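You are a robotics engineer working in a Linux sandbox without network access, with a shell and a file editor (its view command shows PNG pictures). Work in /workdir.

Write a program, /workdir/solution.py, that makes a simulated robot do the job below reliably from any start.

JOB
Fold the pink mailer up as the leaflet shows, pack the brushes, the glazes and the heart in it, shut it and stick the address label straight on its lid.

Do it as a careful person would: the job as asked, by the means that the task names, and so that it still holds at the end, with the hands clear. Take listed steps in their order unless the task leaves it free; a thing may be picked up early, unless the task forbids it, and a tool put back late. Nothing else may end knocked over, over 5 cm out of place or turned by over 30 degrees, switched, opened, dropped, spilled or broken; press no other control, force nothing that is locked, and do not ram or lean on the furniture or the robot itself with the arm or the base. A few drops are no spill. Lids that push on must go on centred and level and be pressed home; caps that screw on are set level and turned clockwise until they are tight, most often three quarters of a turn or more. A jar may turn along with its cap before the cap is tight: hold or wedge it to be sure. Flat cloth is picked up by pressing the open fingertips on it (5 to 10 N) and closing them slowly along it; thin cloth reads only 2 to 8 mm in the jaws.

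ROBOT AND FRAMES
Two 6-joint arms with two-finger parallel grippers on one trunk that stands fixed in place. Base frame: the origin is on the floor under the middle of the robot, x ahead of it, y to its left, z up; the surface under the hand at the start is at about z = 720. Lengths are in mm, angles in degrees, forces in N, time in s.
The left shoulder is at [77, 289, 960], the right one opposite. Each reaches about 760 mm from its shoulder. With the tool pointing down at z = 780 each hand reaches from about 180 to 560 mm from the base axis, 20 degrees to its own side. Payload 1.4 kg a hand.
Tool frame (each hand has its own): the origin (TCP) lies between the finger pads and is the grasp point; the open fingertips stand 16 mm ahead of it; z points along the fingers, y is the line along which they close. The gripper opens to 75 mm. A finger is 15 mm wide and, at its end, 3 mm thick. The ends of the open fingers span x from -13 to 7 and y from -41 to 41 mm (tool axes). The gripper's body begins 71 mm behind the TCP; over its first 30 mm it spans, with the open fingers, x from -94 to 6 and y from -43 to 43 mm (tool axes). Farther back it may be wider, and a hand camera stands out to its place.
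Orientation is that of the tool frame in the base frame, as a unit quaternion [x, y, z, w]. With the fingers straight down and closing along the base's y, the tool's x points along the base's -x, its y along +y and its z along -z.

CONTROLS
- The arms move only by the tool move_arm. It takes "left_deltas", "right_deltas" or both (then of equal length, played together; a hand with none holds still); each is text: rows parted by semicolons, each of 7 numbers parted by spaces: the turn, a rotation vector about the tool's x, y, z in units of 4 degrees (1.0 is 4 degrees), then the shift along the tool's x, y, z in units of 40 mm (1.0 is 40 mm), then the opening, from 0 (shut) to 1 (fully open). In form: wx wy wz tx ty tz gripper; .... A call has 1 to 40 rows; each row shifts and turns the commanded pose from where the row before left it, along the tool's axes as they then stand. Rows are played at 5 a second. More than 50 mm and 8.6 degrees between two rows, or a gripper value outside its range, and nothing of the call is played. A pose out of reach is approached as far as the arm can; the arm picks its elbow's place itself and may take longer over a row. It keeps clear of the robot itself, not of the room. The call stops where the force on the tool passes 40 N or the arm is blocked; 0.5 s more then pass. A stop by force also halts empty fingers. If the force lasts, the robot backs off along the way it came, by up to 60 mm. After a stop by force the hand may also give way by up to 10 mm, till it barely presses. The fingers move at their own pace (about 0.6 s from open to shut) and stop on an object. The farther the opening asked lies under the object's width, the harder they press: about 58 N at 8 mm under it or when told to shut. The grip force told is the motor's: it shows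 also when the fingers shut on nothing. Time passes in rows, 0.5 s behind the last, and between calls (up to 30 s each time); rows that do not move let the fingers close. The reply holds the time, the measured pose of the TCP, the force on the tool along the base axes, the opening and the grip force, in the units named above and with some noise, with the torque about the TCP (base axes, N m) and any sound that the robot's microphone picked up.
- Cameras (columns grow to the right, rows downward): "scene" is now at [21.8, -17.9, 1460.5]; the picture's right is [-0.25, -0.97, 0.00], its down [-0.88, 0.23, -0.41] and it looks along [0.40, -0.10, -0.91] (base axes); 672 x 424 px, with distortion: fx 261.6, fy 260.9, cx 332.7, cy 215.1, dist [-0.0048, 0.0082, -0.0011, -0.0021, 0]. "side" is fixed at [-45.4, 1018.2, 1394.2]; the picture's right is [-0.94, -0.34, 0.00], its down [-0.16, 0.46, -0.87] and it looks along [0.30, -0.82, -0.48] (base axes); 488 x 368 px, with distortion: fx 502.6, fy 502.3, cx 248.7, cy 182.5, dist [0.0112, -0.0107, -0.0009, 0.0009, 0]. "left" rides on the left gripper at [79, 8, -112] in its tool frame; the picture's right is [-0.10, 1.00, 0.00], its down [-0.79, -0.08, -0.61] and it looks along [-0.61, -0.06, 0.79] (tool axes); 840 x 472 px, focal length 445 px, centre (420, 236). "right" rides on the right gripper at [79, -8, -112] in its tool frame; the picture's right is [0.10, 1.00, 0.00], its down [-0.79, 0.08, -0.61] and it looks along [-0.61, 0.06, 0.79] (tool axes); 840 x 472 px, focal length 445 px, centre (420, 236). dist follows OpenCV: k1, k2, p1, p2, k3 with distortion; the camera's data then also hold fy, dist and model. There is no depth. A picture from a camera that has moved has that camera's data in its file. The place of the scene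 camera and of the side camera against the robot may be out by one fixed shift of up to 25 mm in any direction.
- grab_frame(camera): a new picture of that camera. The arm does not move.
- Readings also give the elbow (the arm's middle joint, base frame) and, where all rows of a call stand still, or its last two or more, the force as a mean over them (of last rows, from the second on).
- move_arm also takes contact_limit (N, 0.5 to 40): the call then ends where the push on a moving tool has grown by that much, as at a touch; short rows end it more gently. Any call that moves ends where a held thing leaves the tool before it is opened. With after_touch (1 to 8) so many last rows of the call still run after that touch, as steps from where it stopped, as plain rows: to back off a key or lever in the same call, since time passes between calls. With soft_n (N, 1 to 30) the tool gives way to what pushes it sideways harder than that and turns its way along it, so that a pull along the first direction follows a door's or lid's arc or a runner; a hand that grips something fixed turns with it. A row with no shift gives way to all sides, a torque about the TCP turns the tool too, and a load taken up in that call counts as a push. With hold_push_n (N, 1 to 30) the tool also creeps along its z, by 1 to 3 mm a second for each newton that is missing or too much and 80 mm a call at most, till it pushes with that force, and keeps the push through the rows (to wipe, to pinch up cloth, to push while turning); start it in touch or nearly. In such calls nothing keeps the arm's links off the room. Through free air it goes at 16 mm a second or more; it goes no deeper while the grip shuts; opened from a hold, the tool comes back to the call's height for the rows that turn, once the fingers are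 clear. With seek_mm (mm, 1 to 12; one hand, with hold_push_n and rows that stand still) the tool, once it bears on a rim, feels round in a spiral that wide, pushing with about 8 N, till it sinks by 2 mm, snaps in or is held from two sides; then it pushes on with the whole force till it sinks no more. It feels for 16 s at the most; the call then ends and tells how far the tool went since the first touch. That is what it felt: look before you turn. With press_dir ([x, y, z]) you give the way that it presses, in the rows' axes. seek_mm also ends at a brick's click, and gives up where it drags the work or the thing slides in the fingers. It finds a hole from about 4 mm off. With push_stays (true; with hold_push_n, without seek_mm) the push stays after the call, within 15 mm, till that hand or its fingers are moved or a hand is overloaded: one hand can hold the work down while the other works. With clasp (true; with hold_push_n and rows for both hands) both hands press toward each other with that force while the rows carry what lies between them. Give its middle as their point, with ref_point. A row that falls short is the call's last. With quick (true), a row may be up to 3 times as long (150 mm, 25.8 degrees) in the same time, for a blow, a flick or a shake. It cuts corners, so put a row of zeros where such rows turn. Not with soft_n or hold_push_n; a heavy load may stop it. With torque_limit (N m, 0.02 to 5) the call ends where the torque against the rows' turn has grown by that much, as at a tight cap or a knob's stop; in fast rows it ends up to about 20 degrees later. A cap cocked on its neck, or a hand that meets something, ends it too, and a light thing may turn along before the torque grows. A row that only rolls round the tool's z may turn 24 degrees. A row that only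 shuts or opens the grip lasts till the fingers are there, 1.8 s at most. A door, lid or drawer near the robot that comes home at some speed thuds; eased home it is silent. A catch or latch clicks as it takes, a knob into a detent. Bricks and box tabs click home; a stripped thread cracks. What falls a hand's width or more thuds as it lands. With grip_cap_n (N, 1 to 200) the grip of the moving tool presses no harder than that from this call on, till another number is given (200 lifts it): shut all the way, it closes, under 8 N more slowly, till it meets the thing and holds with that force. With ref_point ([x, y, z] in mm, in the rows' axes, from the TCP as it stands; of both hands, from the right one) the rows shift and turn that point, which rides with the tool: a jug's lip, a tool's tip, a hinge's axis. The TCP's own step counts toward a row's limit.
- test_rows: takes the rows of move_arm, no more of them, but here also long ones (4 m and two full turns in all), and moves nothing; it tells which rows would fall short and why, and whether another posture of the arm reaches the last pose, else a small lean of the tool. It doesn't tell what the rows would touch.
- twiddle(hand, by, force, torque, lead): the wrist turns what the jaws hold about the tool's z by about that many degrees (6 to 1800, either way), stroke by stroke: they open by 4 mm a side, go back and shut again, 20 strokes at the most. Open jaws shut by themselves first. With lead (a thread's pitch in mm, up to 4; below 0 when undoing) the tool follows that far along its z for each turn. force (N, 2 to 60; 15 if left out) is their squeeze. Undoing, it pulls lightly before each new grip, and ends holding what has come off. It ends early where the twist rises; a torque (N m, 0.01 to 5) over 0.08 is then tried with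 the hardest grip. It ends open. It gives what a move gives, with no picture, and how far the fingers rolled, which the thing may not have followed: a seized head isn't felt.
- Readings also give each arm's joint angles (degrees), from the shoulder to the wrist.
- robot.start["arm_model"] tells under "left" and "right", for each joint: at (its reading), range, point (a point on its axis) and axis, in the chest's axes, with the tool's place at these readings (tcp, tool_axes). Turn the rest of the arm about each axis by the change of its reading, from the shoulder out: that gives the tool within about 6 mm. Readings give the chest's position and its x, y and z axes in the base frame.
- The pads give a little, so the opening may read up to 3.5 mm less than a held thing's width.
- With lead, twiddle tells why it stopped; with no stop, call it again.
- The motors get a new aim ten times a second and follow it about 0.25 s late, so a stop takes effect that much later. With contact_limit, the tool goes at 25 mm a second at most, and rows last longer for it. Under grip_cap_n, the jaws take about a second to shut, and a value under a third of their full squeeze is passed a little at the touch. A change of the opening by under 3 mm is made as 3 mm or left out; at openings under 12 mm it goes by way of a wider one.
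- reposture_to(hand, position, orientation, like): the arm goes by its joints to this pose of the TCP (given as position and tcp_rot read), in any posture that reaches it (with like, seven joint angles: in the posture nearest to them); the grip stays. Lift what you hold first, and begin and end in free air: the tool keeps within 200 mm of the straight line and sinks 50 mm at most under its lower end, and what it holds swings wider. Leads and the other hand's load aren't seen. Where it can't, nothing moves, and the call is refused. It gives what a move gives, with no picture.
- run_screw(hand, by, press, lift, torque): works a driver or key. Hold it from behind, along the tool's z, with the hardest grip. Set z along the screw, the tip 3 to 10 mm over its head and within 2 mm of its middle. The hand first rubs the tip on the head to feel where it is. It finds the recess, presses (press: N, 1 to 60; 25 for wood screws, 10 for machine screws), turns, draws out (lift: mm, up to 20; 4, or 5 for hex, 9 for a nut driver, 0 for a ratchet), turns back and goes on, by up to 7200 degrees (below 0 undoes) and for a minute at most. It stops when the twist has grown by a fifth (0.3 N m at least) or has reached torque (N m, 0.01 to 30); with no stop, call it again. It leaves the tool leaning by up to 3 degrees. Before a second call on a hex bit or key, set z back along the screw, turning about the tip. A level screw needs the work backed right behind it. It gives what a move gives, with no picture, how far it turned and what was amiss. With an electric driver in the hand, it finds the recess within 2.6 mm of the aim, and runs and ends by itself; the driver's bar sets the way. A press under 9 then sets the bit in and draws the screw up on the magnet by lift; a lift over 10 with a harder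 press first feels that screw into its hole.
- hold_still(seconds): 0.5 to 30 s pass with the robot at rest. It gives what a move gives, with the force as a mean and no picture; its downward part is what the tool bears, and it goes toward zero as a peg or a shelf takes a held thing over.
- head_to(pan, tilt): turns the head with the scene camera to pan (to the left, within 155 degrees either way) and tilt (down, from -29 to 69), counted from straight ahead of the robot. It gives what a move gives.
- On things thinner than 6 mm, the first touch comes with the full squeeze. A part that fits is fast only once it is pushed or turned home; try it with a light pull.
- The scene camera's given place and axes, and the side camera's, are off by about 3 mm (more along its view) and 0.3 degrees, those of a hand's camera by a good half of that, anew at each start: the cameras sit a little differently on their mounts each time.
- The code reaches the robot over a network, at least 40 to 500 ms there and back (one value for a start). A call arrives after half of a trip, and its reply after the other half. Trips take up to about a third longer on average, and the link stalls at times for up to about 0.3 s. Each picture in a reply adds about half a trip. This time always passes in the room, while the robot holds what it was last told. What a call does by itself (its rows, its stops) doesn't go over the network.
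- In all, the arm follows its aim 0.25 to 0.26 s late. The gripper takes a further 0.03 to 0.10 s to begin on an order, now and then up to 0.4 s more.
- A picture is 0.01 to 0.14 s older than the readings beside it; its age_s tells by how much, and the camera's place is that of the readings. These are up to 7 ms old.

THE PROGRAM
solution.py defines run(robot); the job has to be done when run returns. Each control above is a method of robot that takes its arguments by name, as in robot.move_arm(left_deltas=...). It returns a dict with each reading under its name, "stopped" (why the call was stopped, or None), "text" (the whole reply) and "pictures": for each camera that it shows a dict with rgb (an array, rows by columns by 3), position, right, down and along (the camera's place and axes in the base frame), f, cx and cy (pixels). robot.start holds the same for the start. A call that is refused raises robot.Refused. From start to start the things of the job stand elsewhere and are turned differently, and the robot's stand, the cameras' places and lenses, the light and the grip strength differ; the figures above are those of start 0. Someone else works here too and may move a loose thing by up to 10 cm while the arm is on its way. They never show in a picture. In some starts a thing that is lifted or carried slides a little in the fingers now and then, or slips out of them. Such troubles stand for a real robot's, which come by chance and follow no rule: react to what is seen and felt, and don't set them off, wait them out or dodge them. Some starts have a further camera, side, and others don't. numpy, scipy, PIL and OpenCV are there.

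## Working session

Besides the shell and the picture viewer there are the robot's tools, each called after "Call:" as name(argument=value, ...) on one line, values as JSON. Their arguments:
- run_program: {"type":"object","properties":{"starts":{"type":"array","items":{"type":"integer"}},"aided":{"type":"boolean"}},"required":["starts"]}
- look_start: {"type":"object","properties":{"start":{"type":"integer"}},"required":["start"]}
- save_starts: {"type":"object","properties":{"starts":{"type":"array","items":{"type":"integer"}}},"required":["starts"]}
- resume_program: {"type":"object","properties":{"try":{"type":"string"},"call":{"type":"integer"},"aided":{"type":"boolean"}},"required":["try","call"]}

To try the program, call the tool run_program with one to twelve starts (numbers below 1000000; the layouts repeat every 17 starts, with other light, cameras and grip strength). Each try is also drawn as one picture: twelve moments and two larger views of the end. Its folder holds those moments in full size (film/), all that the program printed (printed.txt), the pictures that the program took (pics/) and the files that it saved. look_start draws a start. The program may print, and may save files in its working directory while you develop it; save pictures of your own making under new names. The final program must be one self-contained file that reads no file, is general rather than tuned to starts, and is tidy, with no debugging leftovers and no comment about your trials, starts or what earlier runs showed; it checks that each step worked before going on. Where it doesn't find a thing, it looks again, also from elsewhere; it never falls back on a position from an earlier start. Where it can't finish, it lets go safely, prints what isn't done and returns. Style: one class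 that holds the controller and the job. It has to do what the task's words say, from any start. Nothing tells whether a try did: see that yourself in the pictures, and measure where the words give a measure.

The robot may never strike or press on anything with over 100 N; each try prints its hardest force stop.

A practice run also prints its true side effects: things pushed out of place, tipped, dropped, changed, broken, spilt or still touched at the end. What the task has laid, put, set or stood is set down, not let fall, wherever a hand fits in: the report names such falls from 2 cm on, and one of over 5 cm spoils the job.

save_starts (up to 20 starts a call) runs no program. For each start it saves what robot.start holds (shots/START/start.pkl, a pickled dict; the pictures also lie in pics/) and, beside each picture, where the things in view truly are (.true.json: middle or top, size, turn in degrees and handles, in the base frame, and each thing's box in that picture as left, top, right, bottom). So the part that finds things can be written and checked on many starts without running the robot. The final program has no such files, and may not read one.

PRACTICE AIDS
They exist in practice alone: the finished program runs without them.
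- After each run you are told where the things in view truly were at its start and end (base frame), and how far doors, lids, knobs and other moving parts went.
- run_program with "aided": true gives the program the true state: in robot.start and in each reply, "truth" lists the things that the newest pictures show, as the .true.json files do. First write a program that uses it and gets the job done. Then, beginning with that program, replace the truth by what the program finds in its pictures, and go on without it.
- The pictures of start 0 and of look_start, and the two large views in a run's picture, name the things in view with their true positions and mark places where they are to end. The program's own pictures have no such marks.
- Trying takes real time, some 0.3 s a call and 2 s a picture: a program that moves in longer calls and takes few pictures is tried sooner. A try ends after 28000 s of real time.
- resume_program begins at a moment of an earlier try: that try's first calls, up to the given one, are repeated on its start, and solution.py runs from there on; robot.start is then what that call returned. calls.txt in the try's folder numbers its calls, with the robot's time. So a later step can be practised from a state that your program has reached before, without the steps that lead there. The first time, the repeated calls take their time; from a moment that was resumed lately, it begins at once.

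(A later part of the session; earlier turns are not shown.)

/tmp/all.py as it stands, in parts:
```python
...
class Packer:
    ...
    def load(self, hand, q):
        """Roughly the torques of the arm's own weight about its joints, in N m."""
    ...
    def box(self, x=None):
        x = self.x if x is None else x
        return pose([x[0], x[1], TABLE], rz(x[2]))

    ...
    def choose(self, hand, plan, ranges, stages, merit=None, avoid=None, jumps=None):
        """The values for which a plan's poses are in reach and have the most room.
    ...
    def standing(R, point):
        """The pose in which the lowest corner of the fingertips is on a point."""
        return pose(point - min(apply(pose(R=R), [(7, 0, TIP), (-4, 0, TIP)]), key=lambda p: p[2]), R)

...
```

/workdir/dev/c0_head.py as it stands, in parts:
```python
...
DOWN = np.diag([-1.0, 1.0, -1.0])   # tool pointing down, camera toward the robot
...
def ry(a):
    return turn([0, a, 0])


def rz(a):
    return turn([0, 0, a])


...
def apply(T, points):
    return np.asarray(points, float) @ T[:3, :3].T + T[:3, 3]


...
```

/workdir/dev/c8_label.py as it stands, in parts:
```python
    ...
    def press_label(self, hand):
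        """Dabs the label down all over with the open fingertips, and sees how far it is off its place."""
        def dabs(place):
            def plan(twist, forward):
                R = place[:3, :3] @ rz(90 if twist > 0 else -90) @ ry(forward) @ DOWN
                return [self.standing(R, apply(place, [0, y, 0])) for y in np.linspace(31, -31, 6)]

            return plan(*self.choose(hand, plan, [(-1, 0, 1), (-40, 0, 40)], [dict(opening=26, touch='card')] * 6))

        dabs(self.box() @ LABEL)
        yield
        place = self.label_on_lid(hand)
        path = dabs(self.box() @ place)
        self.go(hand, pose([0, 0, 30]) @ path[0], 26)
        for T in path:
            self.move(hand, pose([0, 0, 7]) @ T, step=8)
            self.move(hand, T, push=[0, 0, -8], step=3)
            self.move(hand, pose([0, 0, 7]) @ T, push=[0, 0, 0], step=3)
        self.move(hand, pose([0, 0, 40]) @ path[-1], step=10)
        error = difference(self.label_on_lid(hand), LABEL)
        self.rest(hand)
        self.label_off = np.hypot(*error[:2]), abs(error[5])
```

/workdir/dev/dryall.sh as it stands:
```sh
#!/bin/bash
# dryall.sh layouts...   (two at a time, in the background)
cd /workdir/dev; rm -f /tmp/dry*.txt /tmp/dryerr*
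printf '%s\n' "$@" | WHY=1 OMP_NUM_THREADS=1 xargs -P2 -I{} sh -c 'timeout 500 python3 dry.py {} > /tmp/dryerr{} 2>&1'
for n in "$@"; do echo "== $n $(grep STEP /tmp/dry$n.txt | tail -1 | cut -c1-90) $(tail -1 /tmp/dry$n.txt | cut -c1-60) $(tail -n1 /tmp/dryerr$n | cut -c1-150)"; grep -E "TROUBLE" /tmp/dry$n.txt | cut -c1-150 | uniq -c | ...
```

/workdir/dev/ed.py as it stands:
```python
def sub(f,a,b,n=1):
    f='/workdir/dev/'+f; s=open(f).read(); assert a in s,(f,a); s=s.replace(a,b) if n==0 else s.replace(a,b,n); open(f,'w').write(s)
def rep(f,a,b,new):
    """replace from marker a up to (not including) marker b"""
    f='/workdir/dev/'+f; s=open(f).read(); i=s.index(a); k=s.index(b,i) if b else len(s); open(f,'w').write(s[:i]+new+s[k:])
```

```bash
cd /workdir; cat dev/harness.py | head -150; cat dev/e51.py
```

```text
import pickle, os, glob, json, time as _time, traceback
np.set_printoptions(precision=1, suppress=True, linewidth=220)
SHORT = {'front wall': 'F', 'back wall': 'B', 'lid': 'L', 'tuck flap': 'T', 'left front ear': 'lfe', 'left back ear': 'lbe', 'right front ear': 'rfe', 'right back ear': 'rbe',
         'left outer wall': 'lo', 'left wall top': 'lt', 'left inner wall': 'li', 'right outer wall': 'ro', 'right wall top': 'rt', 'right inner wall': 'ri', 'left lid wing': 'lw', 'right lid wing': 'rw'}
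LONG = {'F': 'front', 'B': 'back', 'L': 'lid', 'T': 'flap', 'lfe': 'left front ear', 'lbe': 'left back ear', 'rfe': 'right front ear', 'rbe': 'right back ear', 'lo': 'left outer', 'lt': 'left top', 'li': 'left inner',
        'ro': 'right outer', 'rt': 'right top', 'ri': 'right inner', 'lw': 'left wing', 'rw': 'right wing'}
LOGFILE, MOST = [None], [12]
def log(*a):
    if LOGFILE[0] is None: LOGFILE[0] = open('log.txt', 'w')
    print(*a, file=LOGFILE[0], flush=True)
class Counter:
    def __init__(s, robot, n=0): s.r, s.n, s.start, s.Refused, s.truth, s.pics = robot, n, robot.start, robot.Refused, {}, 0
    def __getattr__(s, k):
        def f(**kw):
            r = getattr(s.r, k)(**kw); s.n += 1
            if r.get('truth'):
                new = {t['name']: t for t in r['truth']}
                for wall in ('front', 'back'):
                    for side in ('left', 'right'):
                        e, m = new.get('pink mailer %s %s ear' % (side, wall)), new.get('pink mailer', s.truth.get('pink mailer'))
                        if e and m and 'pink mailer %s wall' % wall not in new:
                            a = np.array(e['axis']) * (1 if (side == 'left') == (wall == 'back') else -1); y = rz(m['yaw'])[:, 1] * (1 if wall == 'back' else -1)
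                            new['pink mailer %s wall' % wall] = dict(now=np.degrees(np.arctan2(a[2], a @ y)))
                s.truth.update(new)
            if k != 'grab_frame' and k != 'test_rows':
                ex = [l for l in r['text'].split('\n') if l and not l.startswith(('left_', 'right_', 'chest', 'head', 'time', 'left joints', 'right joints'))]
                ex = [l[:200] for l in ex if not l.startswith('stops so far')]
                if ex: log('  !%d' % s.n, ex)
                if 'would meet' in r['text']: log('   q', r['left_joint angles'], r['right_joint angles'], r['left_opening'], r['right_opening'])
            return r
        return f
class Dev(Packer):
    DATA, WHY, KEEP = [], 0, True
    def truth(self):
        T = self.robot.truth; out = []
        for k, v in SHORT.items():
            t = T.get('pink mailer ' + k)
            if t and abs(t['now']) > 1.5: out.append('%s%d' % (v, t['now']))
        m = T.get('pink mailer')
        return (('box%s y%d t%d ' % ([int(v) for v in m['centre']], m['yaw'], m['tilt'])) if m else '') + ' '.join(out)
    def belief(self):
        T = self.robot.truth; A = self.angles(); m = T.get('pink mailer')
        if not m: return 'est %s ' % self.x[:3] + ' '.join('%s%d' % (k, A[v]) for k, v in LONG.items() if abs(A[v]) > 1.5)
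        off = ['%s%+d' % (v, A[LONG[v]] - T['pink mailer ' + k]['now']) for k, v in SHORT.items() if 'pink mailer ' + k in T and abs(A[LONG[v]] - T['pink mailer ' + k]['now']) > 4]
        return 'off %s ' % np.r_[self.x[:2] - m['centre'][:2], wrap(self.x[2] - m['yaw'])] + ' '.join(off)
    def say(self, tag, *hands):
        s = '#%d t%d %s ' % (self.robot.n, self.reply['time'], tag)
        for h in hands:
            a = self.arms[h]; s += '%s miss%s F%s o%.0f ' % (h[0], self.miss(h), (self.box()[:3, :3].T @ a.force).round().astype(int), a.opening)
        t = self.truth().split(); old = getattr(self, 'told', []); self.told = t
        if not hands: log(s + '| ' + ' '.join(t), '|', self.belief(), self.goods()); return
        if t[:5] == old[:5]: t = t[5:]
        log(s + '| ' + ' '.join(w for w in t if w not in old[5:]))
    def mark(self, name):
        d = {k: v for k, v in self.__dict__.items() if k not in ('robot', 'reply')}
        pickle.dump((self.robot.n, self.reply['time'], d), open('ck_%s.pkl' % name, 'wb')); log('MARK', name, 'call', self.robot.n, 'time %d cpu %d' % (self.reply['time'], _time.process_time()))
    @classmethod
    def make(cls, robot, ck=None):
        if ck is None: return cls(Counter(robot))
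        n, t, d = pickle.load(open(ck, 'rb')); j = cls.__new__(cls); j.__dict__.update(d); j.robot = Counter(robot, n); j.reply = robot.start; j.robot.truth = {'pink mailer': dict(centre=[*j.x[:2], 722], yaw=j.x[2], tilt=0)}; j.told = []
        j.__dict__.setdefault('clicks', 0); j.__dict__.setdefault('seated', {h for h in HANDS if j.angles()[h + ' outer'] > 80}); j.__dict__.setdefault('stowed', {}); j.__dict__.setdefault('leeway', 0.0); j.__dict__.setdefault('apart', APART); j.__dict__.setdefault('unfinished', set()); j.take(robot.start); j.__dict__.setdefault('label_laid', False); j.__dict__.setdefault('label_off', None)
        j.__dict__.setdefault('fallen', False); j.__dict__.setdefault('aloof', ALOOF)
        for a in j.arms.values(): a.__dict__.setdefault('retreat', []); a.__dict__.setdefault('owed', np.zeros(3))
        return j
    def recover(self, *a):
        self.troubles = getattr(self, 'troubles', 0) + 1
        if self.troubles > MOST[0]: raise KeyboardInterrupt
        super().recover(*a)
    def note(self, *a): log(' ', *[np.array(v) if isinstance(v, (list, tuple)) else v for v in a])
    def tracked(self, cam, n, agree, x): log('  track', cam.name, n, '%.2f' % agree, 'moved', (x - self.x)[:3])
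    def shot(self, name):
        cam = super().shot(name)
        if self.KEEP:
            Dev.DATA.append(dict(tag=self.robot.n, cam={k: v for k, v in cam.__dict__.items() if k not in ('rgb', 'light', 'pink', 'hidden', 'raw')}, png=cv2.imencode('.png', cam.raw)[1], x=self.x.copy(), P=self.P.copy(),
                                 truth=dict(self.robot.truth), q={h: self.arms[h].q for h in HANDS}, o={h: self.arms[h].opening for h in HANDS}, places=dict(self.places)))
        return cam
    def chosen(self, hand, plan, stages, avoid, room, v):
        if room < max(self.least, 0.5) and self.WHY: self.why(hand, plan(*v), stages, avoid, v, room)
    def why(self, hand, poses, stages, avoid, v, room):
        q, m = self.true_joints(hand, np.array(poses)); out = []
        for k, st in enumerate(stages):
            c = self.clearance(hand, q[k:k + 1], avoid=avoid, **st)[0]; s = '%d:' % k
            if m[k] < 6: s += ' lim%.0f %s' % (m[k], q[k].astype(int))
            if c < 0.6:
                s += ' c%.1f' % c
                for n in [*PANELS, *self.things, 'plate']:
                    if self.clearance(hand, q[k:k + 1], avoid=avoid, **{**st, 'ignore': [*st.get('ignore', ()), n]})[0] > c + 0.01: s += ' ' + n; break
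                else: s += ' arm' if self.clearance(hand, q[k:k + 1], avoid=np.array([[0, 0, 9e3, 1.]]), **st)[0] > c + 0.01 else ' table?'
            if len(s) > 3: out.append(s)
        log('    why', plan_name(), hand, np.array(v), 'room %.2f' % room, '; '.join(out)[:260])
    def goods(self):
        m = self.robot.truth.get('pink mailer')
        if not m: return ''
        B = inverse(pose([*m['centre'][:2], 720], rz(m['yaw'])))
        return '; '.join('%s %s y%d t%d' % (n[:3], apply(B, t['centre']), wrap(t['yaw'] - m['yaw']), t['tilt']) for n, t in self.robot.truth.items() if n in (*GOODS, 'address label') and np.abs(apply(B, t['centre'])[:2]).max() < 120)
    def lab(self, tag, hand):
        if not self.robot.truth: return
        self.shot(hand); t = self.robot.truth.get('address label'); T = self.tool(hand); I = inverse(T)
        log('#%d' % self.robot.n, tag, 'label', t['centre'], 'yaw', t['yaw'], 'tilt', t['tilt'], t['foot_top_z'], 'tip', apply(T, [1.5, 0, TIP]), 'o%.1f' % self.arms[hand].opening, self.goods())
    def snap(self, *names):
        if self.KEEP: return [self.shot(n) for n in names]
    def done(self): pickle.dump(Dev.DATA, open('data.pkl', 'wb'))
def plan_name():
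    return [f.name for f in traceback.extract_stack() if f.name not in ('why', 'chosen', 'choose', 'plan_name')][-1]
def where(e): return ' '.join('%s:%d' % (f.name, f.lineno) for f in traceback.extract_tb(e.__traceback__)[-5:])
def run(robot):
    j = Dev.make(robot, CK)
    try: experiment(j)
    except Failed as e:
        log('FAILED', e, where(e)); print('FAILED', e); j.snap('scene'); log(j.truth())
    except KeyboardInterrupt: print('too many troubles'); j.snap('scene')
    finally: j.done()
CK=None
def experiment(j):
    j.survey(); j.say('surveyed'); j.mark('cal')
    pickle.dump(dict(things=j.things,places=j.places,edge=j.edge,x=j.x),open('world.pkl','wb'))
    T=j.robot.truth
    if T:
        m=T['pink mailer']; G=j.box()@inverse(pose([*m['centre'][:2],720],rz(m['yaw'])))
        for n,k in (('brushes','brushes'),('glazes','glazes'),('heart','heart'),('board','goods board'),('label','address label')):
            if k in T:
                t=T[k]; log('ERR',n,difference(j.places[n],G@pose([*t['centre'][:2],t['foot_top_z'][1]],rz(t['yaw']-90*(n=='heart'))))[[0,1,2,5]])
    log('edge',j.edge,'leaflet',j.places['leaflet'][:3,3],{h:j.things[h+' furniture'].T[1,3] for h in HANDS})
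    j.fold(); j.fill(); j.shut(); j.label(); j.snap('scene'); j.say('DONE'); print('done',j.label_off)
```

```bash
cd /workdir; python3 - <<'E'
import pickle,cv2,numpy as np
D=pickle.load(open('runs/103_start137/data.pkl','rb'))
ims=[]
for d in D[-5:]:
    T=d['truth']
    print(d['tag'],d['cam']['name'],T['pink mailer lid']['now'],T['pink mailer tuck flap']['now'],T['address label']['centre'],T['pink mailer']['centre'])
    im=cv2.imdecode(d['png'],1)[:,:,::-1]
    ims.append(cv2.resize(im,(640,360)))
f=cv2.resize(cv2.imread('runs/103_start137/film/10_1696s.png'),(640,360))
cv2.imwrite('/tmp/v.png',np.vstack([np.hstack([ims[-3],ims[-2]]),np.hstack([ims[-1],f])]))
E
for r in runs/103_*; do echo $r $(grep "DONE" $r/log.txt | grep -o " L[0-9]* T[0-9]*"); done; for r in runs/10[01]_* runs/09[5-7]_*; do [ -f $r/log.txt ] && echo $r $(grep "DONE" $r/log.txt | grep -o " L[0-9]* T[0-9]*"); done
```

```text
727 right 90.8 88.9 [419.0, -140.0, 794.0] [414.0, -116.0, 721.0]
739 right 91.1 88.5 [415.0, -144.0, 785.0] [414.0, -118.0, 721.0]
745 left 91.1 88.5 [415.0, -144.0, 784.0] [414.0, -118.0, 721.0]
768 left 87.5 92.1 [414.0, -144.0, 788.0] [413.0, -118.0, 721.0]
770 scene 87.5 92.1 [414.0, -144.0, 788.0] [413.0, -118.0, 721.0]
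runs/103_start127 L91 T88
runs/103_start129 L91 T88
runs/103_start130 L91 T88
runs/103_start131 L91 T88
runs/103_start132 L91 T88
runs/103_start133 L91 T88
runs/103_start134 L91 T88
runs/103_start135 L91 T88
runs/103_start137 L87 T92
runs/103_start140 L91 T88
runs/103_start156 L91 T88
runs/103_start157 L91 T88
runs/100_start122 L91 T88
runs/100_start127
runs/100_start128 L91 T88
runs/100_start140 L91 T88
runs/100_start156
runs/100_start157
runs/100_start159 L91 T88
runs/100_start173 L91 T88
runs/100_start174 L91 T88
runs/100_start176 L91 T88
runs/100_start190 L91 T88
runs/100_start191 L91 T88
runs/095_start100 L91 T88
runs/095_start101 L91 T88
runs/095_start105
runs/095_start106 L91 T88
runs/095_start108 L91 T88
runs/095_start93 L91 T88
runs/095_start94 L91 T88
runs/095_start95 L91 T88
runs/095_start96 L91 T88
runs/095_start97 L91 T88
runs/095_start98 L91 T88
runs/095_start99 L79 T98
runs/097_start105 L91 T88
```

View /tmp/v.png

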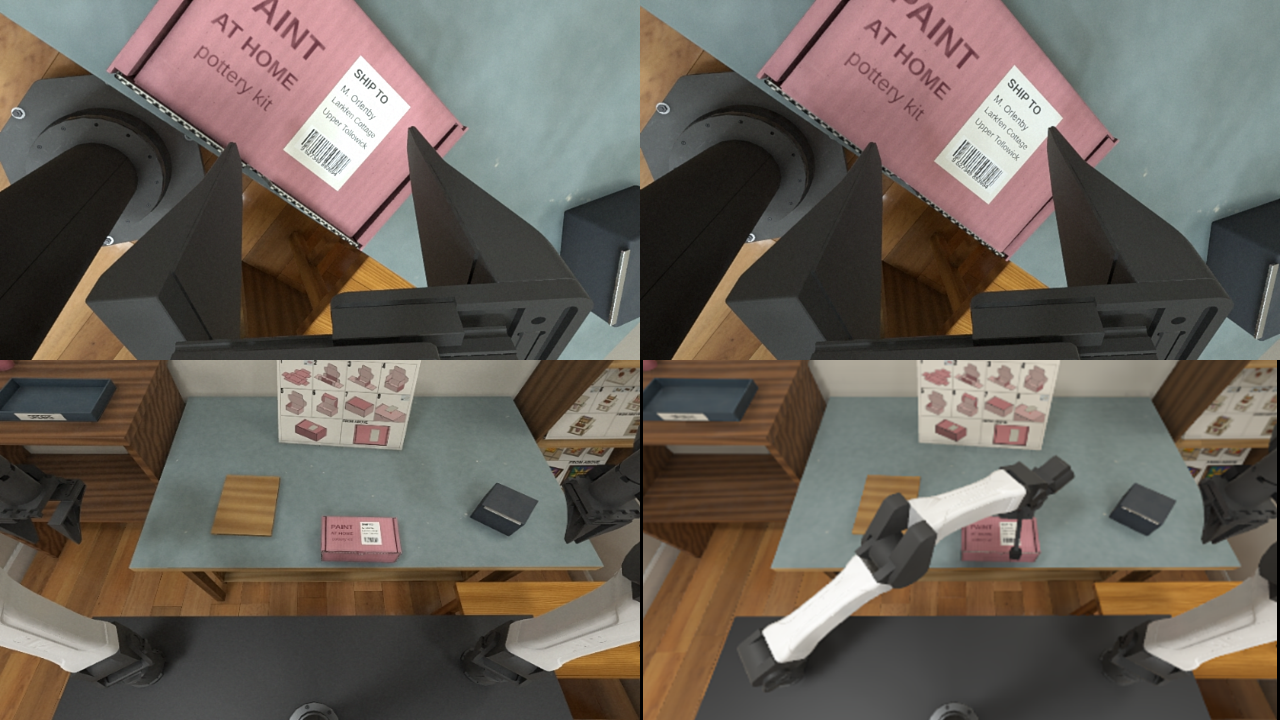

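```bash
cd /workdir/dev; cat > /tmp/p1.py <<'E'
from ed import *
sub('c8_label.py','''        """Dabs the label down all over with the open fingertips, and sees how far it is off its place."""
        def dabs(place):
            def plan(twist, forward):
                R = place[:3, :3] @ rz(90 if twist > 0 else -90) @ ry(forward) @ DOWN
                return [self.standing(R, apply(place, [0, y, 0])) for y in np.linspace(31, -31, 6)]

            return plan(*self.choose(hand, plan, [(-1, 0, 1), (-40, 0, 40)], [dict(opening=26, touch='card')] * 6))
''','''        """Dabs the label down all over, and last the bare lid beside it. Then sees how far the label is off its place."""
        def dabs(place):
            spots = [apply(place, [0, y, 0]) for y in np.linspace(31, -31, 6)] + [apply(self.box(), [-22, -25, 65.5])]

            def plan(twist, forward):
                R = place[:3, :3] @ rz(90 if twist > 0 else -90) @ ry(forward) @ DOWN
                return [self.standing(R, spot) for spot in spots]

            return plan(*self.choose(hand, plan, [(-1, 0, 1), (-40, 0, 40)], [dict(opening=26, touch='card')] * len(spots)))
''')
E
PYTHONPATH=. python3 /tmp/p1.py; grep -n "^LABEL\|^SHUT" c0_head.py; cd ..; (time bash dev/dryall.sh 4 6) 2>&1 | tail -12 | cut -c1-200; cd dev; python3 final.py
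```

```text
173:SHUT_TIP = np.array([(x, s * np.interp(-z, -np.array(FINGER)[:, 0], np.array(FINGER)[:, 2]), z)
229:SHUT = {'lid': 90, 'flap': 89}
287:LABEL = pose([22, 2, 65.5])         # the label's place on the lid
== 4 STEP pressing the label on t1077 cpu 180 [411.6 -42.9 -91.5] DONE 
== 6 STEP pressing the label on t1042 cpu 132 [412.1 -37.1 -89.1] DONE 

real	3m2.514s
user	5m12.171s
sys	0m1.973s
unused functions ['run', '__init__']
unknown self. set()
unused globals []
undefined set()
2696 lines; longer than 125: 0 longer than 120: 47 max 125
```

```bash
cd /workdir; grep -n -B4 -A3 "^  !.*N" runs/103_start133/log.txt | grep -v "^--" | cut -c1-240 | head -50; grep -n -B6 -A3 "TROUBLE heart" runs/103_start157/log.txt | cut -c1-240
```

```text
250-#382 t993 squeezed r miss[-2.1  5.5  6.2] F[ 2 -5  6] o13 | ri87
251-#383 t995 sheared r miss[-1.6  5.3  8. ] F[-3 -5 10] o13 | rt54 ri111
252-#385 t998 mid r miss[ -2.3 -10.5 -13. ] F[-1 -4  3] o22 | rt74 ri96
253-#386 t1000 deep r miss[ -3.  -11.7   0.6] F[  2 -10  21] o22 | rt76 ri94
254:  !387 ['stopped in row 1 (right hand): the force on the tool passed its limit at 54 N (the readings are from after the stop); the commanded pose is now the measured one']
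255-#387 t1001 narrowed r miss[0. 0. 0.] F[-1  0  0] o8 | box[384, -15, 722] y-74 t0 F87 ro90 rt72 ri108
256-  !390 ['heard: click, click']
257-#390 t1005 pressed r miss[-0.4 -2.9 -3.4] F[ 0 -1 14] o16 | box[384, -15, 721] y-74 t0 F89 ro89 rt80 ri98
370-  track scene 537 0.94 moved [0.9 0.3 1.1]
371-#568 t1399 watched | box[389, 3, 721] y-97 t0 F89 B89 L-30 T80 lfe89 lbe89 rfe89 rbe89 lo89 lt83 li95 ro89 rt90 ri89 lw91 rw91 | off [-1.9  2.  -0.2] lbe-4 rbe-4 lt+6 li-5 bru [ 1.7 43.5 11. ] y-180 t0; gla [-2.1 16.9 12. ] y-180 t0
372-  seek scene heart 0.65 [ 8.7  5.1 99.5]
373-  seek left heart 0.87 [-14.3  -4.8 134.5]
374-  !571 ["left hand out of reach, approached as far as the arm can: row 17 (row 17: the arm would meet the robot's body; short by 6.0 mm and 5.0 degrees)"]
375-   q [-24.3, 25.1, 0.0, 126.2, 56.4, 96.7, -46.4] [-31.8, 9.3, 0.0, 92.2, 74.6, 90.8, -37.7] 0.0 0.0
376:  TROUBLE heart the left arm was stopped on its way pick:2344 reach_for:2322 next_carry:2313 draw_out:2243 go:1193
377-  track scene 537 0.94 moved [ 0.2 -0.   0.2]
378-  gauge lid expected -30 likely [-34. -22.] range 2243
379-#577 t1418 watched | box[389, 3, 721] y-97 t0 F89 B89 L-30 T80 lfe89 lbe89 rfe89 rbe89 lo89 lt83 li95 ro89 rt90 ri89 lw91 rw91 | off [-1.8  1.9 -0.1] lbe-4 rfe-4 rbe-4 lt+6 li-5 bru [ 1.7 43.5 11. ] y-180 t0; gla [-2.1 16.9 12. ] y-180 
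```

```bash
cd /workdir; cp solution.py dev/final_v3.py; python3 -c "import ast,sys; ast.parse(open('solution.py').read()); print('ok')"; grep -n "self\.note\|self\.say\|self\.mark\|self\.lab(\|pickle\|open(\|truth" solution.py | head; head -30 solution.py
```

```text
ok
"""Fold a roll-end mailer, pack it, shut it and label it, with two soft arms and their cameras."""
import re
from contextlib import suppress
from itertools import chain, islice, product
from types import SimpleNamespace

import cv2
import numpy as np
from scipy.ndimage import map_coordinates
from scipy.spatial.distance import cdist
from scipy.spatial.transform import Rotation

HANDS = ('left', 'right')
OTHER = {'left': 'right', 'right': 'left'}
SIDE = {'left': -1, 'right': 1}     # sign of the mailer's X on each hand's side
TABLE = 720.0                       # height of the table top
CARD = 2.5                          # thickness of the card
TIP = 16.0                          # the fingertips stand this far ahead of the TCP
FINGERTIP = np.array([1.5, 0, TIP])
NO_CARGO = np.zeros((0, 4))         # the balls (x, y, z, radius) that cover what an empty hand holds
PINCH = 56.0                        # the opening with which the fingers come down over a standing panel
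APART, ALOOF = 30.0, 11.0           # how far the arms keep from each other and from the body, unless the robot asks for more
DOWN = np.diag([-1.0, 1.0, -1.0])   # tool pointing down, camera toward the robot
STIFFNESS = np.array([80, 80, 80, 10, 10, 10.0])            # of the joints, N m a radian
FRICTION = np.array([0.2, 0.6, 0.48, 0.25, 0.2, 0.22])      # degrees by which the joints trail
# A finger from its tip backward: z, the x of its sloping back, its thickness. Its front is at x = 7.
FINGER = ((16, -4, 2), (8, -11, 3.5), (0, -18, 5), (-9, -27, 7), (-19, -38, 11), (-30, -50, 15),
          (-38, -72, 18), (-46, -95, 21), (-58, -95, 22))
```

Call:
run_program(starts=[221,222,223,224,225,226,227,228,229,230,231,232])

```text
start 221: the program ran to its end; ended at 1838 s after 819 calls; force stops 0; side effects: none; picture: runs/104_start221/film.png
truly, at the start (base frame, mm): pink mailer middle [275.0, -116.0, 721.0], turned -119.0 degrees; brushes middle [275.0, 272.0, 738.0], turned 68.0 degrees; pink mailer inside top [278.0, -118.0, 723.0], turned -119.0 degrees; glazes middle [346.0, 246.0, 739.0], turned 73.0 degrees; heart middle [424.0, 240.0, 738.0], turned 64.0 degrees; address label middle [350.0, -489.0, 795.0], turned -108.0 degrees; pink mailer back wall middle [354.0, -160.0, 721.0], turned to -0.0 degrees (shut 90.0, open 0.0); pink mailer front wall middle [195.0, -73.0, 721.0], turned to 0.0 degrees (shut 90.0, open 0.0); pink mailer left outer wall middle [337.0, -2.0, 721.0], turned to -0.0 degrees (shut 90.0, open 0.0); pink mailer right outer wall middle [212.0, -230.0, 721.0], turned to -0.0 degrees (shut 90.0, open 0.0); pink mailer left back ear middle [411.0, -52.0, 721.0], turned to 0.0 degrees (shut 90.0, open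 0.0); pink mailer right back ear middle [295.0, -265.0, 721.0], turned to 0.0 degrees (shut 90.0, open 0.0); pink mailer lid middle [432.0, -202.0, 721.0], turned to 0.0 degrees (shut 90.0, open 0.0); pink mailer left wall top middle [354.0, 29.0, 721.0], turned to -0.0 degrees (shut 90.0, open 0.0); pink mailer right wall top middle [196.0, -261.0, 721.0], turned to -0.0 degrees (shut 90.0, open 0.0); pink mailer left front ear middle [255.0, 33.0, 721.0], turned to -0.0 degrees (shut 90.0, open 0.0)
truly, at the end (base frame, mm): pink mailer middle [407.0, -35.0, 721.0], turned -91.0 degrees; brushes middle [449.0, -33.0, 731.0], turned -91.0 degrees; pink mailer inside top [411.0, -35.0, 723.0], turned -91.0 degrees; glazes middle [422.0, -38.0, 732.0], turned -91.0 degrees; heart middle [384.0, -34.0, 731.0], turned 86.0 degrees; address label middle [411.0, -56.0, 784.0], turned -91.0 degrees; label feeder middle [393.0, -503.0, 757.0], turned -108.0 degrees; goods board middle [346.0, 246.0, 725.0], turned 70.0 degrees; pink mailer right wall top middle [404.0, -130.0, 784.0], turned to 91.7 degrees (shut 90.0, open 0.0); pink mailer right outer wall middle [404.0, -133.0, 753.0], turned to 89.6 degrees (shut 90.0, open 0.0); pink mailer right inner wall middle [404.0, -126.0, 753.0], turned to 87.7 degrees (shut 90.0, open 0.0); pink mailer right lid wing middle [405.0, -120.0, 759.0], turned to 93.4 degrees (shut 90.0, open 0.0); pink mailer right back ear middle [436.0, -131.0, 751.0], turned to 89.5 degrees (shut 90.0, open 0.0); order tray middle [630.0, 730.0, 915.0], turned -90.0 degrees
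truly, parts that move: pink mailer back wall turns from 90 (shut) to 0 (open) degrees: -0 at the start, -0.1 to 91.2 on the way, 91.1 at the end; pink mailer front wall turns from 90 (shut) to 0 (open) degrees: 0 at the start, 0 to 139.6 on the way, 89.3 at the end; pink mailer left outer wall turns from 90 (shut) to 0 (open) degrees: -0 at the start, -0.1 to 91.8 on the way, 89.6 at the end; pink mailer right outer wall turns from 90 (shut) to 0 (open) degrees: -0 at the start, -0.1 to 90.6 on the way, 89.6 at the end; pink mailer left back ear turns from 90 (shut) to 0 (open) degrees: 0 at the start, 0 to 172 on the way, 89.5 at the end; pink mailer right back ear turns from 90 (shut) to 0 (open) degrees: 0 at the start, 0 to 172 on the way, 89.5 at the end; pink mailer lid turns from 90 (shut) to 0 (open) degrees: 0 at the start, -56.8 to 91.5 on the way, 91.2 at the end; pink mailer left wall top turns from 90 (shut) to 0 (open) degrees: -0 at the start, -4.2 to 89.9 on the way, 89.5 at the end
The mailer is folded, packed, shut and labelled.

start 222: the program ran to its end; ended at 1779 s after 782 calls; force stops 0; side effects: none; picture: runs/104_start222/film.png
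truly, at the start (base frame, mm): pink mailer middle [447.0, -172.0, 721.0], turned -75.0 degrees; brushes middle [489.0, 202.0, 738.0], turned 85.0 degrees; pink mailer inside top [451.0, -171.0, 723.0], turned -75.0 degrees; glazes middle [564.0, 199.0, 739.0], turned 90.0 degrees; heart middle [641.0, 215.0, 738.0], turned 81.0 degrees; address label middle [478.0, -503.0, 795.0], turned -128.0 degrees; pink mailer front wall middle [360.0, -195.0, 721.0], turned to 0.0 degrees (shut 90.0, open 0.0); pink mailer left inner wall middle [396.0, 20.0, 721.0], turned to 0.0 degrees (shut 90.0, open 0.0); pink mailer right front ear middle [393.0, -312.0, 721.0], turned to -0.0 degrees (shut 90.0, open 0.0); pink mailer left wall top middle [405.0, -13.0, 721.0], turned to -0.0 degrees (shut 90.0, open 0.0); pink mailer left outer wall middle [414.0, -46.0, 721.0], turned to -0.0 degrees (shut 90.0, open 0.0); pink mailer left front ear middle [330.0, -78.0, 721.0], turned to -0.0 degrees (shut 90.0, open 0.0); pink mailer right outer wall middle [481.0, -297.0, 721.0], turned to -0.0 degrees (shut 90.0, open 0.0); pink mailer right wall top middle [490.0, -331.0, 721.0], turned to -0.0 degrees (shut 90.0, open 0.0); pink mailer left back ear middle [502.0, -32.0, 721.0], turned to 0.0 degrees (shut 90.0, open 0.0); pink mailer right inner wall middle [499.0, -364.0, 721.0], turned to 0.0 degrees (shut 90.0, open 0.0)
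truly, at the end (base frame, mm): pink mailer middle [419.0, -26.0, 721.0], turned -91.0 degrees; brushes middle [462.0, -26.0, 731.0], turned 89.0 degrees; pink mailer inside top [423.0, -26.0, 723.0], turned -91.0 degrees; glazes middle [435.0, -19.0, 732.0], turned 89.0 degrees; heart middle [397.0, -26.0, 731.0], turned 89.0 degrees; address label middle [421.0, -50.0, 784.0], turned -90.0 degrees; label feeder middle [514.0, -530.0, 757.0], turned -128.0 degrees; pink mailer right wall top middle [417.0, -121.0, 784.0], turned to 91.5 degrees (shut 90.0, open 0.0); pink mailer right front ear middle [384.0, -120.0, 752.0], turned to 89.5 degrees (shut 90.0, open 0.0); pink mailer right outer wall middle [417.0, -124.0, 753.0], turned to 89.6 degrees (shut 90.0, open 0.0); pink mailer right inner wall middle [418.0, -117.0, 753.0], turned to 87.9 degrees (shut 90.0, open 0.0); pink mailer right lid wing middle [418.0, -112.0, 759.0], turned to 91.1 degrees (shut 90.0, open 0.0)
truly, parts that move: pink mailer front wall turns from 90 (shut) to 0 (open) degrees: 0 at the start, 0 to 136.8 on the way, 89.3 at the end; pink mailer left inner wall turns from 90 (shut) to 0 (open) degrees: 0 at the start, 0 to 110.7 on the way, 89.2 at the end; pink mailer right front ear turns from 90 (shut) to 0 (open) degrees: -0 at the start, -3 to 161.5 on the way, 89.5 at the end; pink mailer left wall top turns from 90 (shut) to 0 (open) degrees: -0 at the start, -4.6 to 90.5 on the way, 90.1 at the end; pink mailer left outer wall turns from 90 (shut) to 0 (open) degrees: -0 at the start, -1.1 to 91.7 on the way, 89.6 at the end; pink mailer left front ear turns from 90 (shut) to 0 (open) degrees: -0 at the start, -3 to 158.8 on the way, 89.5 at the end; pink mailer right outer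 wall turns from 90 (shut) to 0 (open) degrees: -0 at the start, -0.1 to 90.5 on the way, 89.6 at the end; pink mailer right wall top turns from 90 (shut) to 0 (open) degrees: -0 at the start, -0.3 to 98.1 on the way, 91.5 at the end
Trying again: there is no place on the table that leaves room for the hands.
The mailer is folded, packed, shut and labelled.

start 223: the program ran to its end; ended at 1637 s after 717 calls; force stops 0; side effects: none; picture: runs/104_start223/film.png
truly, at the start (base frame, mm): pink mailer middle [322.0, -22.0, 721.0], turned -79.0 degrees; brushes middle [518.0, 296.0, 738.0], turned -175.0 degrees; pink mailer inside top [326.0, -21.0, 723.0], turned -79.0 degrees; glazes middle [509.0, 371.0, 739.0], turned -170.0 degrees; heart middle [480.0, 444.0, 738.0], turned -179.0 degrees; address label middle [347.0, -413.0, 795.0], turned -90.0 degrees; pink mailer front wall middle [234.0, -38.0, 721.0], turned to 0.0 degrees (shut 90.0, open 0.0); pink mailer right front ear middle [257.0, -157.0, 721.0], turned to -0.0 degrees (shut 90.0, open 0.0); pink mailer left front ear middle [213.0, 81.0, 721.0], turned to -0.0 degrees (shut 90.0, open 0.0); pink mailer right outer wall middle [346.0, -150.0, 721.0], turned to -0.0 degrees (shut 90.0, open 0.0); pink mailer left outer wall middle [299.0, 106.0, 721.0], turned to -0.0 degrees (shut 90.0, open 0.0); pink mailer back wall middle [412.0, -5.0, 721.0], turned to -0.0 degrees (shut 90.0, open 0.0); pink mailer right wall top middle [353.0, -184.0, 721.0], turned to -0.0 degrees (shut 90.0, open 0.0); pink mailer left wall top middle [292.0, 140.0, 721.0], turned to -0.0 degrees (shut 90.0, open 0.0); pink mailer right back ear middle [432.0, -125.0, 721.0], turned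 to 0.0 degrees (shut 90.0, open 0.0); pink mailer left back ear middle [388.0, 114.0, 721.0], turned to 0.0 degrees (shut 90.0, open 0.0)
truly, at the end (base frame, mm): pink mailer middle [409.0, -24.0, 721.0], turned -91.0 degrees; brushes middle [452.0, -20.0, 731.0], turned 89.0 degrees; pink mailer inside top [413.0, -24.0, 723.0], turned -91.0 degrees; glazes middle [425.0, -21.0, 732.0], turned 89.0 degrees; heart middle [387.0, -24.0, 731.0], turned 89.0 degrees; address label middle [415.0, -51.0, 784.0], turned -91.0 degrees; label feeder middle [392.0, -413.0, 757.0], turned -90.0 degrees; goods board middle [509.0, 371.0, 725.0], turned -173.0 degrees; pink mailer right wall top middle [407.0, -119.0, 784.0], turned to 90.9 degrees (shut 90.0, open 0.0); pink mailer right front ear middle [374.0, -118.0, 752.0], turned to 89.6 degrees (shut 90.0, open 0.0); pink mailer right outer wall middle [407.0, -122.0, 753.0], turned to 89.6 degrees (shut 90.0, open 0.0); pink mailer right inner wall middle [407.0, -115.0, 753.0], turned to 88.5 degrees (shut 90.0, open 0.0); pink mailer right lid wing middle [408.0, -110.0, 759.0], turned to 91.6 degrees (shut 90.0, open 0.0); pink mailer right back ear middle [439.0, -120.0, 751.0], turned to 89.6 degrees (shut 90.0, open 0.0)
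truly, parts that move: pink mailer front wall turns from 90 (shut) to 0 (open) degrees: 0 at the start, 0 to 139.1 on the way, 89.2 at the end; pink mailer right front ear turns from 90 (shut) to 0 (open) degrees: -0 at the start, -6.5 to 161.1 on the way, 89.6 at the end; pink mailer left front ear turns from 90 (shut) to 0 (open) degrees: -0 at the start, -6.5 to 160.7 on the way, 89.5 at the end; pink mailer right outer wall turns from 90 (shut) to 0 (open) degrees: -0 at the start, -0.1 to 90.6 on the way, 89.6 at the end; pink mailer left outer wall turns from 90 (shut) to 0 (open) degrees: -0 at the start, -0.1 to 91.6 on the way, 89.6 at the end; pink mailer back wall turns from 90 (shut) to 0 (open) degrees: -0 at the start, -0.1 to 91.2 on the way, 91.2 at the end; pink mailer right wall top turns from 90 (shut) to 0 (open) degrees: -0 at the start, -0.3 to 91.4 on the way, 90.9 at the end; pink mailer left wall top turns from 90 (shut) to 0 (open) degrees: -0 at the start, -4.2 to 91.5 on the way, 91.1 at the end
The mailer is folded, packed, shut and labelled.

start 224: the program ran to its end; ended at 1970 s after 775 calls; force stops 0; side effects: none; picture: runs/104_start224/film.png
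truly, at the start (base frame, mm): pink mailer middle [310.0, -84.0, 721.0], turned -59.0 degrees; brushes middle [257.0, 235.0, 738.0], turned 176.0 degrees; pink mailer inside top [314.0, -82.0, 723.0], turned -59.0 degrees; glazes middle [261.0, 310.0, 739.0], turned -179.0 degrees; heart middle [244.0, 387.0, 738.0], turned 172.0 degrees; address label middle [289.0, -422.0, 795.0], turned -89.0 degrees; goods board middle [261.0, 310.0, 725.0], turned 178.0 degrees; pink mailer front wall middle [233.0, -131.0, 721.0], turned to 0.0 degrees (shut 90.0, open 0.0); pink mailer left outer wall middle [243.0, 27.0, 721.0], turned to -0.0 degrees (shut 90.0, open 0.0); pink mailer left front ear middle [171.0, -27.0, 721.0], turned to -0.0 degrees (shut 90.0, open 0.0); pink mailer left lid wing middle [407.0, 104.0, 721.0], turned to 0.0 degrees (shut 90.0, open 0.0); pink mailer back wall middle [388.0, -37.0, 721.0], turned to -0.0 degrees (shut 90.0, open 0.0); pink mailer left back ear middle [323.0, 66.0, 721.0], turned to 0.0 degrees (shut 90.0, open 0.0); pink mailer left wall top middle [225.0, 57.0, 721.0], turned to -0.0 degrees (shut 90.0, open 0.0); pink mailer left inner wall middle [207.0, 86.0, 721.0], turned to 0.0 degrees (shut 90.0, open 0.0); pink mailer right outer wall middle [378.0, -195.0, 721.0], turned to -0.0 degrees (shut 90.0, open 0.0)
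truly, at the end (base frame, mm): pink mailer middle [400.0, -30.0, 721.0], turned -79.0 degrees; brushes middle [442.0, -22.0, 731.0], turned -79.0 degrees; pink mailer inside top [404.0, -30.0, 723.0], turned -79.0 degrees; glazes middle [415.0, -25.0, 732.0], turned -79.0 degrees; heart middle [379.0, -34.0, 731.0], turned 102.0 degrees; address label middle [403.0, -54.0, 784.0], turned -79.0 degrees; label feeder middle [334.0, -421.0, 757.0], turned -89.0 degrees; goods board middle [261.0, 310.0, 725.0], turned 178.0 degrees; pink mailer right wall top middle [418.0, -124.0, 784.0], turned to 92.4 degrees (shut 90.0, open 0.0); pink mailer right front ear middle [386.0, -130.0, 752.0], turned to 89.9 degrees (shut 90.0, open 0.0); pink mailer right outer wall middle [419.0, -127.0, 753.0], turned to 89.6 degrees (shut 90.0, open 0.0); pink mailer right inner wall middle [418.0, -120.0, 753.0], turned to 87.0 degrees (shut 90.0, open 0.0); pink mailer right lid wing middle [417.0, -115.0, 759.0], turned to 92.8 degrees (shut 90.0, open 0.0); pink mailer right back ear middle [450.0, -117.0, 751.0], turned to 90.0 degrees (shut 90.0, open 0.0)
truly, parts that move: pink mailer front wall turns from 90 (shut) to 0 (open) degrees: 0 at the start, 0 to 138.5 on the way, 89.2 at the end; pink mailer left outer wall turns from 90 (shut) to 0 (open) degrees: -0 at the start, -2.6 to 91.7 on the way, 89.6 at the end; pink mailer left front ear turns from 90 (shut) to 0 (open) degrees: -0 at the start, -5.6 to 159.1 on the way, 89.5 at the end; pink mailer left lid wing turns from 90 (shut) to 0 (open) degrees: 0 at the start, 0 to 155.9 on the way, 92.8 at the end; pink mailer back wall turns from 90 (shut) to 0 (open) degrees: -0 at the start, -0.2 to 91.2 on the way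, 91.2 at the end; pink mailer left back ear turns from 90 (shut) to 0 (open) degrees: 0 at the start, 0 to 172 on the way, 89.5 at the end; pink mailer left wall top turns from 90 (shut) to 0 (open) degrees: -0 at the start, -4.3 to 87.2 on the way, 86.8 at the end; pink mailer left inner wall turns from 90 (shut) to 0 (open) degrees: 0 at the start, 0 to 111.4 on the way, 92.5 at the end
The mailer is folded, packed, shut and labelled.

start 225: the program ran to its end; ended at 2011 s after 790 calls; force stops 0; side effects: none; picture: runs/104_start225/film.png
truly, at the start (base frame, mm): pink mailer middle [225.0, 38.0, 721.0], turned -92.0 degrees; brushes middle [341.0, 430.0, 738.0], turned -91.0 degrees; pink mailer inside top [228.0, 38.0, 723.0], turned -92.0 degrees; glazes middle [266.0, 429.0, 739.0], turned -86.0 degrees; heart middle [191.0, 407.0, 738.0], turned -95.0 degrees; address label middle [285.0, -314.0, 795.0], turned -108.0 degrees; pink mailer back wall middle [315.0, 34.0, 721.0], turned to -0.0 degrees (shut 90.0, open 0.0); pink mailer right back ear middle [308.0, -87.0, 721.0], turned to -0.0 degrees (shut 90.0, open 0.0); pink mailer lid middle [404.0, 30.0, 721.0], turned to 0.0 degrees (shut 90.0, open 0.0); pink mailer right outer wall middle [219.0, -92.0, 721.0], turned to -0.0 degrees (shut 90.0, open 0.0); pink mailer left back ear middle [319.0, 155.0, 721.0], turned to 0.0 degrees (shut 90.0, open 0.0); pink mailer front wall middle [134.0, 42.0, 721.0], turned to 0.0 degrees (shut 90.0, open 0.0); pink mailer left inner wall middle [233.0, 237.0, 721.0], turned to 0.0 degrees (shut 90.0, open 0.0); pink mailer left outer wall middle [230.0, 168.0, 721.0], turned to -0.0 degrees (shut 90.0, open 0.0); pink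 mailer right lid wing middle [400.0, -80.0, 721.0], turned to 0.0 degrees (shut 90.0, open 0.0); pink mailer right wall top middle [217.0, -126.0, 721.0], turned to 0.0 degrees (shut 90.0, open 0.0)
truly, at the end (base frame, mm): pink mailer middle [415.0, -14.0, 721.0], turned -90.0 degrees; brushes middle [458.0, -13.0, 731.0], turned 90.0 degrees; pink mailer inside top [419.0, -14.0, 723.0], turned -90.0 degrees; glazes middle [431.0, -14.0, 732.0], turned 90.0 degrees; heart middle [393.0, -15.0, 731.0], turned 90.0 degrees; address label middle [420.0, -37.0, 784.0], turned -89.0 degrees; goods board middle [266.0, 429.0, 725.0], turned -89.0 degrees; label feeder middle [328.0, -328.0, 757.0], turned -108.0 degrees; pink mailer right wall top middle [415.0, -109.0, 785.0], turned to 90.4 degrees (shut 90.0, open 0.0); pink mailer right front ear middle [382.0, -109.0, 752.0], turned to 89.5 degrees (shut 90.0, open 0.0); pink mailer right outer wall middle [415.0, -112.0, 753.0], turned to 89.6 degrees (shut 90.0, open 0.0); pink mailer left wall top middle [414.0, 81.0, 785.0], turned to 89.6 degrees (shut 90.0, open 0.0)
truly, parts that move: pink mailer back wall turns from 90 (shut) to 0 (open) degrees: -0 at the start, -0.2 to 91.2 on the way, 91.2 at the end; pink mailer right back ear turns from 90 (shut) to 0 (open) degrees: -0 at the start, -0 to 172 on the way, 89.5 at the end; pink mailer lid turns from 90 (shut) to 0 (open) degrees: 0 at the start, -59.6 to 91.2 on the way, 91.1 at the end; pink mailer right outer wall turns from 90 (shut) to 0 (open) degrees: -0 at the start, -0 to 91.9 on the way, 89.6 at the end; pink mailer left back ear turns from 90 (shut) to 0 (open) degrees: 0 at the start, 0 to 172 on the way, 89.5 at the end; pink mailer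 front wall turns from 90 (shut) to 0 (open) degrees: 0 at the start, 0 to 139.5 on the way, 89.2 at the end; pink mailer left inner wall turns from 90 (shut) to 0 (open) degrees: 0 at the start, 0 to 132.5 on the way, 89.7 at the end; pink mailer left outer wall turns from 90 (shut) to 0 (open) degrees: -0 at the start, -0.1 to 90.6 on the way, 89.6 at the end
Trying again: the left arm was stopped on its way.
The mailer is folded, packed, shut and labelled.

start 226: the program ran to its end; ended at 1794 s after 838 calls; force stops 0; side effects: none; picture: runs/104_start226/film.png
truly, at the start (base frame, mm): pink mailer middle [440.0, -172.0, 721.0], turned -94.0 degrees; brushes middle [573.0, 357.0, 738.0], turned 55.0 degrees; pink mailer inside top [444.0, -172.0, 723.0], turned -94.0 degrees; glazes middle [636.0, 316.0, 739.0], turned 60.0 degrees; heart middle [711.0, 291.0, 738.0], turned 51.0 degrees; address label middle [547.0, -490.0, 795.0], turned -121.0 degrees; pink mailer front wall middle [350.0, -165.0, 721.0], turned to 0.0 degrees (shut 90.0, open 0.0); pink mailer right front ear middle [342.0, -286.0, 721.0], turned to -0.0 degrees (shut 90.0, open 0.0); pink mailer left front ear middle [360.0, -44.0, 721.0], turned to -0.0 degrees (shut 90.0, open 0.0); pink mailer right outer wall middle [431.0, -301.0, 721.0], turned to -0.0 degrees (shut 90.0, open 0.0); pink mailer left outer wall middle [449.0, -42.0, 721.0], turned to -0.0 degrees (shut 90.0, open 0.0); pink mailer right wall top middle [428.0, -336.0, 721.0], turned to 0.0 degrees (shut 90.0, open 0.0); pink mailer back wall middle [530.0, -178.0, 721.0], turned to -0.0 degrees (shut 90.0, open 0.0); pink mailer left wall top middle [452.0, -7.0, 721.0], turned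 to -0.0 degrees (shut 90.0, open 0.0); pink mailer right inner wall middle [426.0, -370.0, 721.0], turned to 0.0 degrees (shut 90.0, open 0.0); pink mailer right back ear middle [520.0, -299.0, 721.0], turned to 0.0 degrees (shut 90.0, open 0.0)
truly, at the end (base frame, mm): pink mailer middle [421.0, -26.0, 721.0], turned -92.0 degrees; brushes middle [464.0, -25.0, 731.0], turned -92.0 degrees; pink mailer inside top [425.0, -26.0, 723.0], turned -92.0 degrees; glazes middle [437.0, -23.0, 732.0], turned -92.0 degrees; heart middle [400.0, -28.0, 731.0], turned 87.0 degrees; address label middle [423.0, -51.0, 784.0], turned -91.0 degrees; label feeder middle [585.0, -513.0, 757.0], turned -121.0 degrees; pink mailer right wall top middle [418.0, -121.0, 784.0], turned to 91.4 degrees (shut 90.0, open 0.0); pink mailer right front ear middle [385.0, -120.0, 752.0], turned to 89.9 degrees (shut 90.0, open 0.0); pink mailer right outer wall middle [418.0, -125.0, 753.0], turned to 89.6 degrees (shut 90.0, open 0.0); pink mailer right inner wall middle [418.0, -118.0, 753.0], turned to 87.9 degrees (shut 90.0, open 0.0); pink mailer right lid wing middle [419.0, -112.0, 759.0], turned to 92.3 degrees (shut 90.0, open 0.0)
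truly, parts that move: pink mailer front wall turns from 90 (shut) to 0 (open) degrees: 0 at the start, 0 to 138.3 on the way, 89.2 at the end; pink mailer right front ear turns from 90 (shut) to 0 (open) degrees: -0 at the start, -5.2 to 161.4 on the way, 89.9 at the end; pink mailer left front ear turns from 90 (shut) to 0 (open) degrees: -0 at the start, -5.2 to 160 on the way, 89.5 at the end; pink mailer right outer wall turns from 90 (shut) to 0 (open) degrees: -0 at the start, -0 to 90.5 on the way, 89.6 at the end; pink mailer left outer wall turns from 90 (shut) to 0 (open) degrees: -0 at the start, -0.1 to 91.7 on the way, 89.6 at the end; pink mailer right wall top turns from 90 (shut) to 0 (open) degrees: 0 at the start, -0.3 to 98.2 on the way, 91.4 at the end; pink mailer back wall turns from 90 (shut) to 0 (open) degrees: -0 at the start, -0.1 to 91.2 on the way, 91.2 at the end; pink mailer left wall top turns from 90 (shut) to 0 (open) degrees: -0 at the start, -4.5 to 84.7 on the way, 84.3 at the end
The mailer is folded, packed, shut and labelled.

start 227: the program ran to its end; ended at 1720 s after 755 calls; force stops 1, the hardest at 40 N; side effects: none; picture: runs/104_start227/film.png
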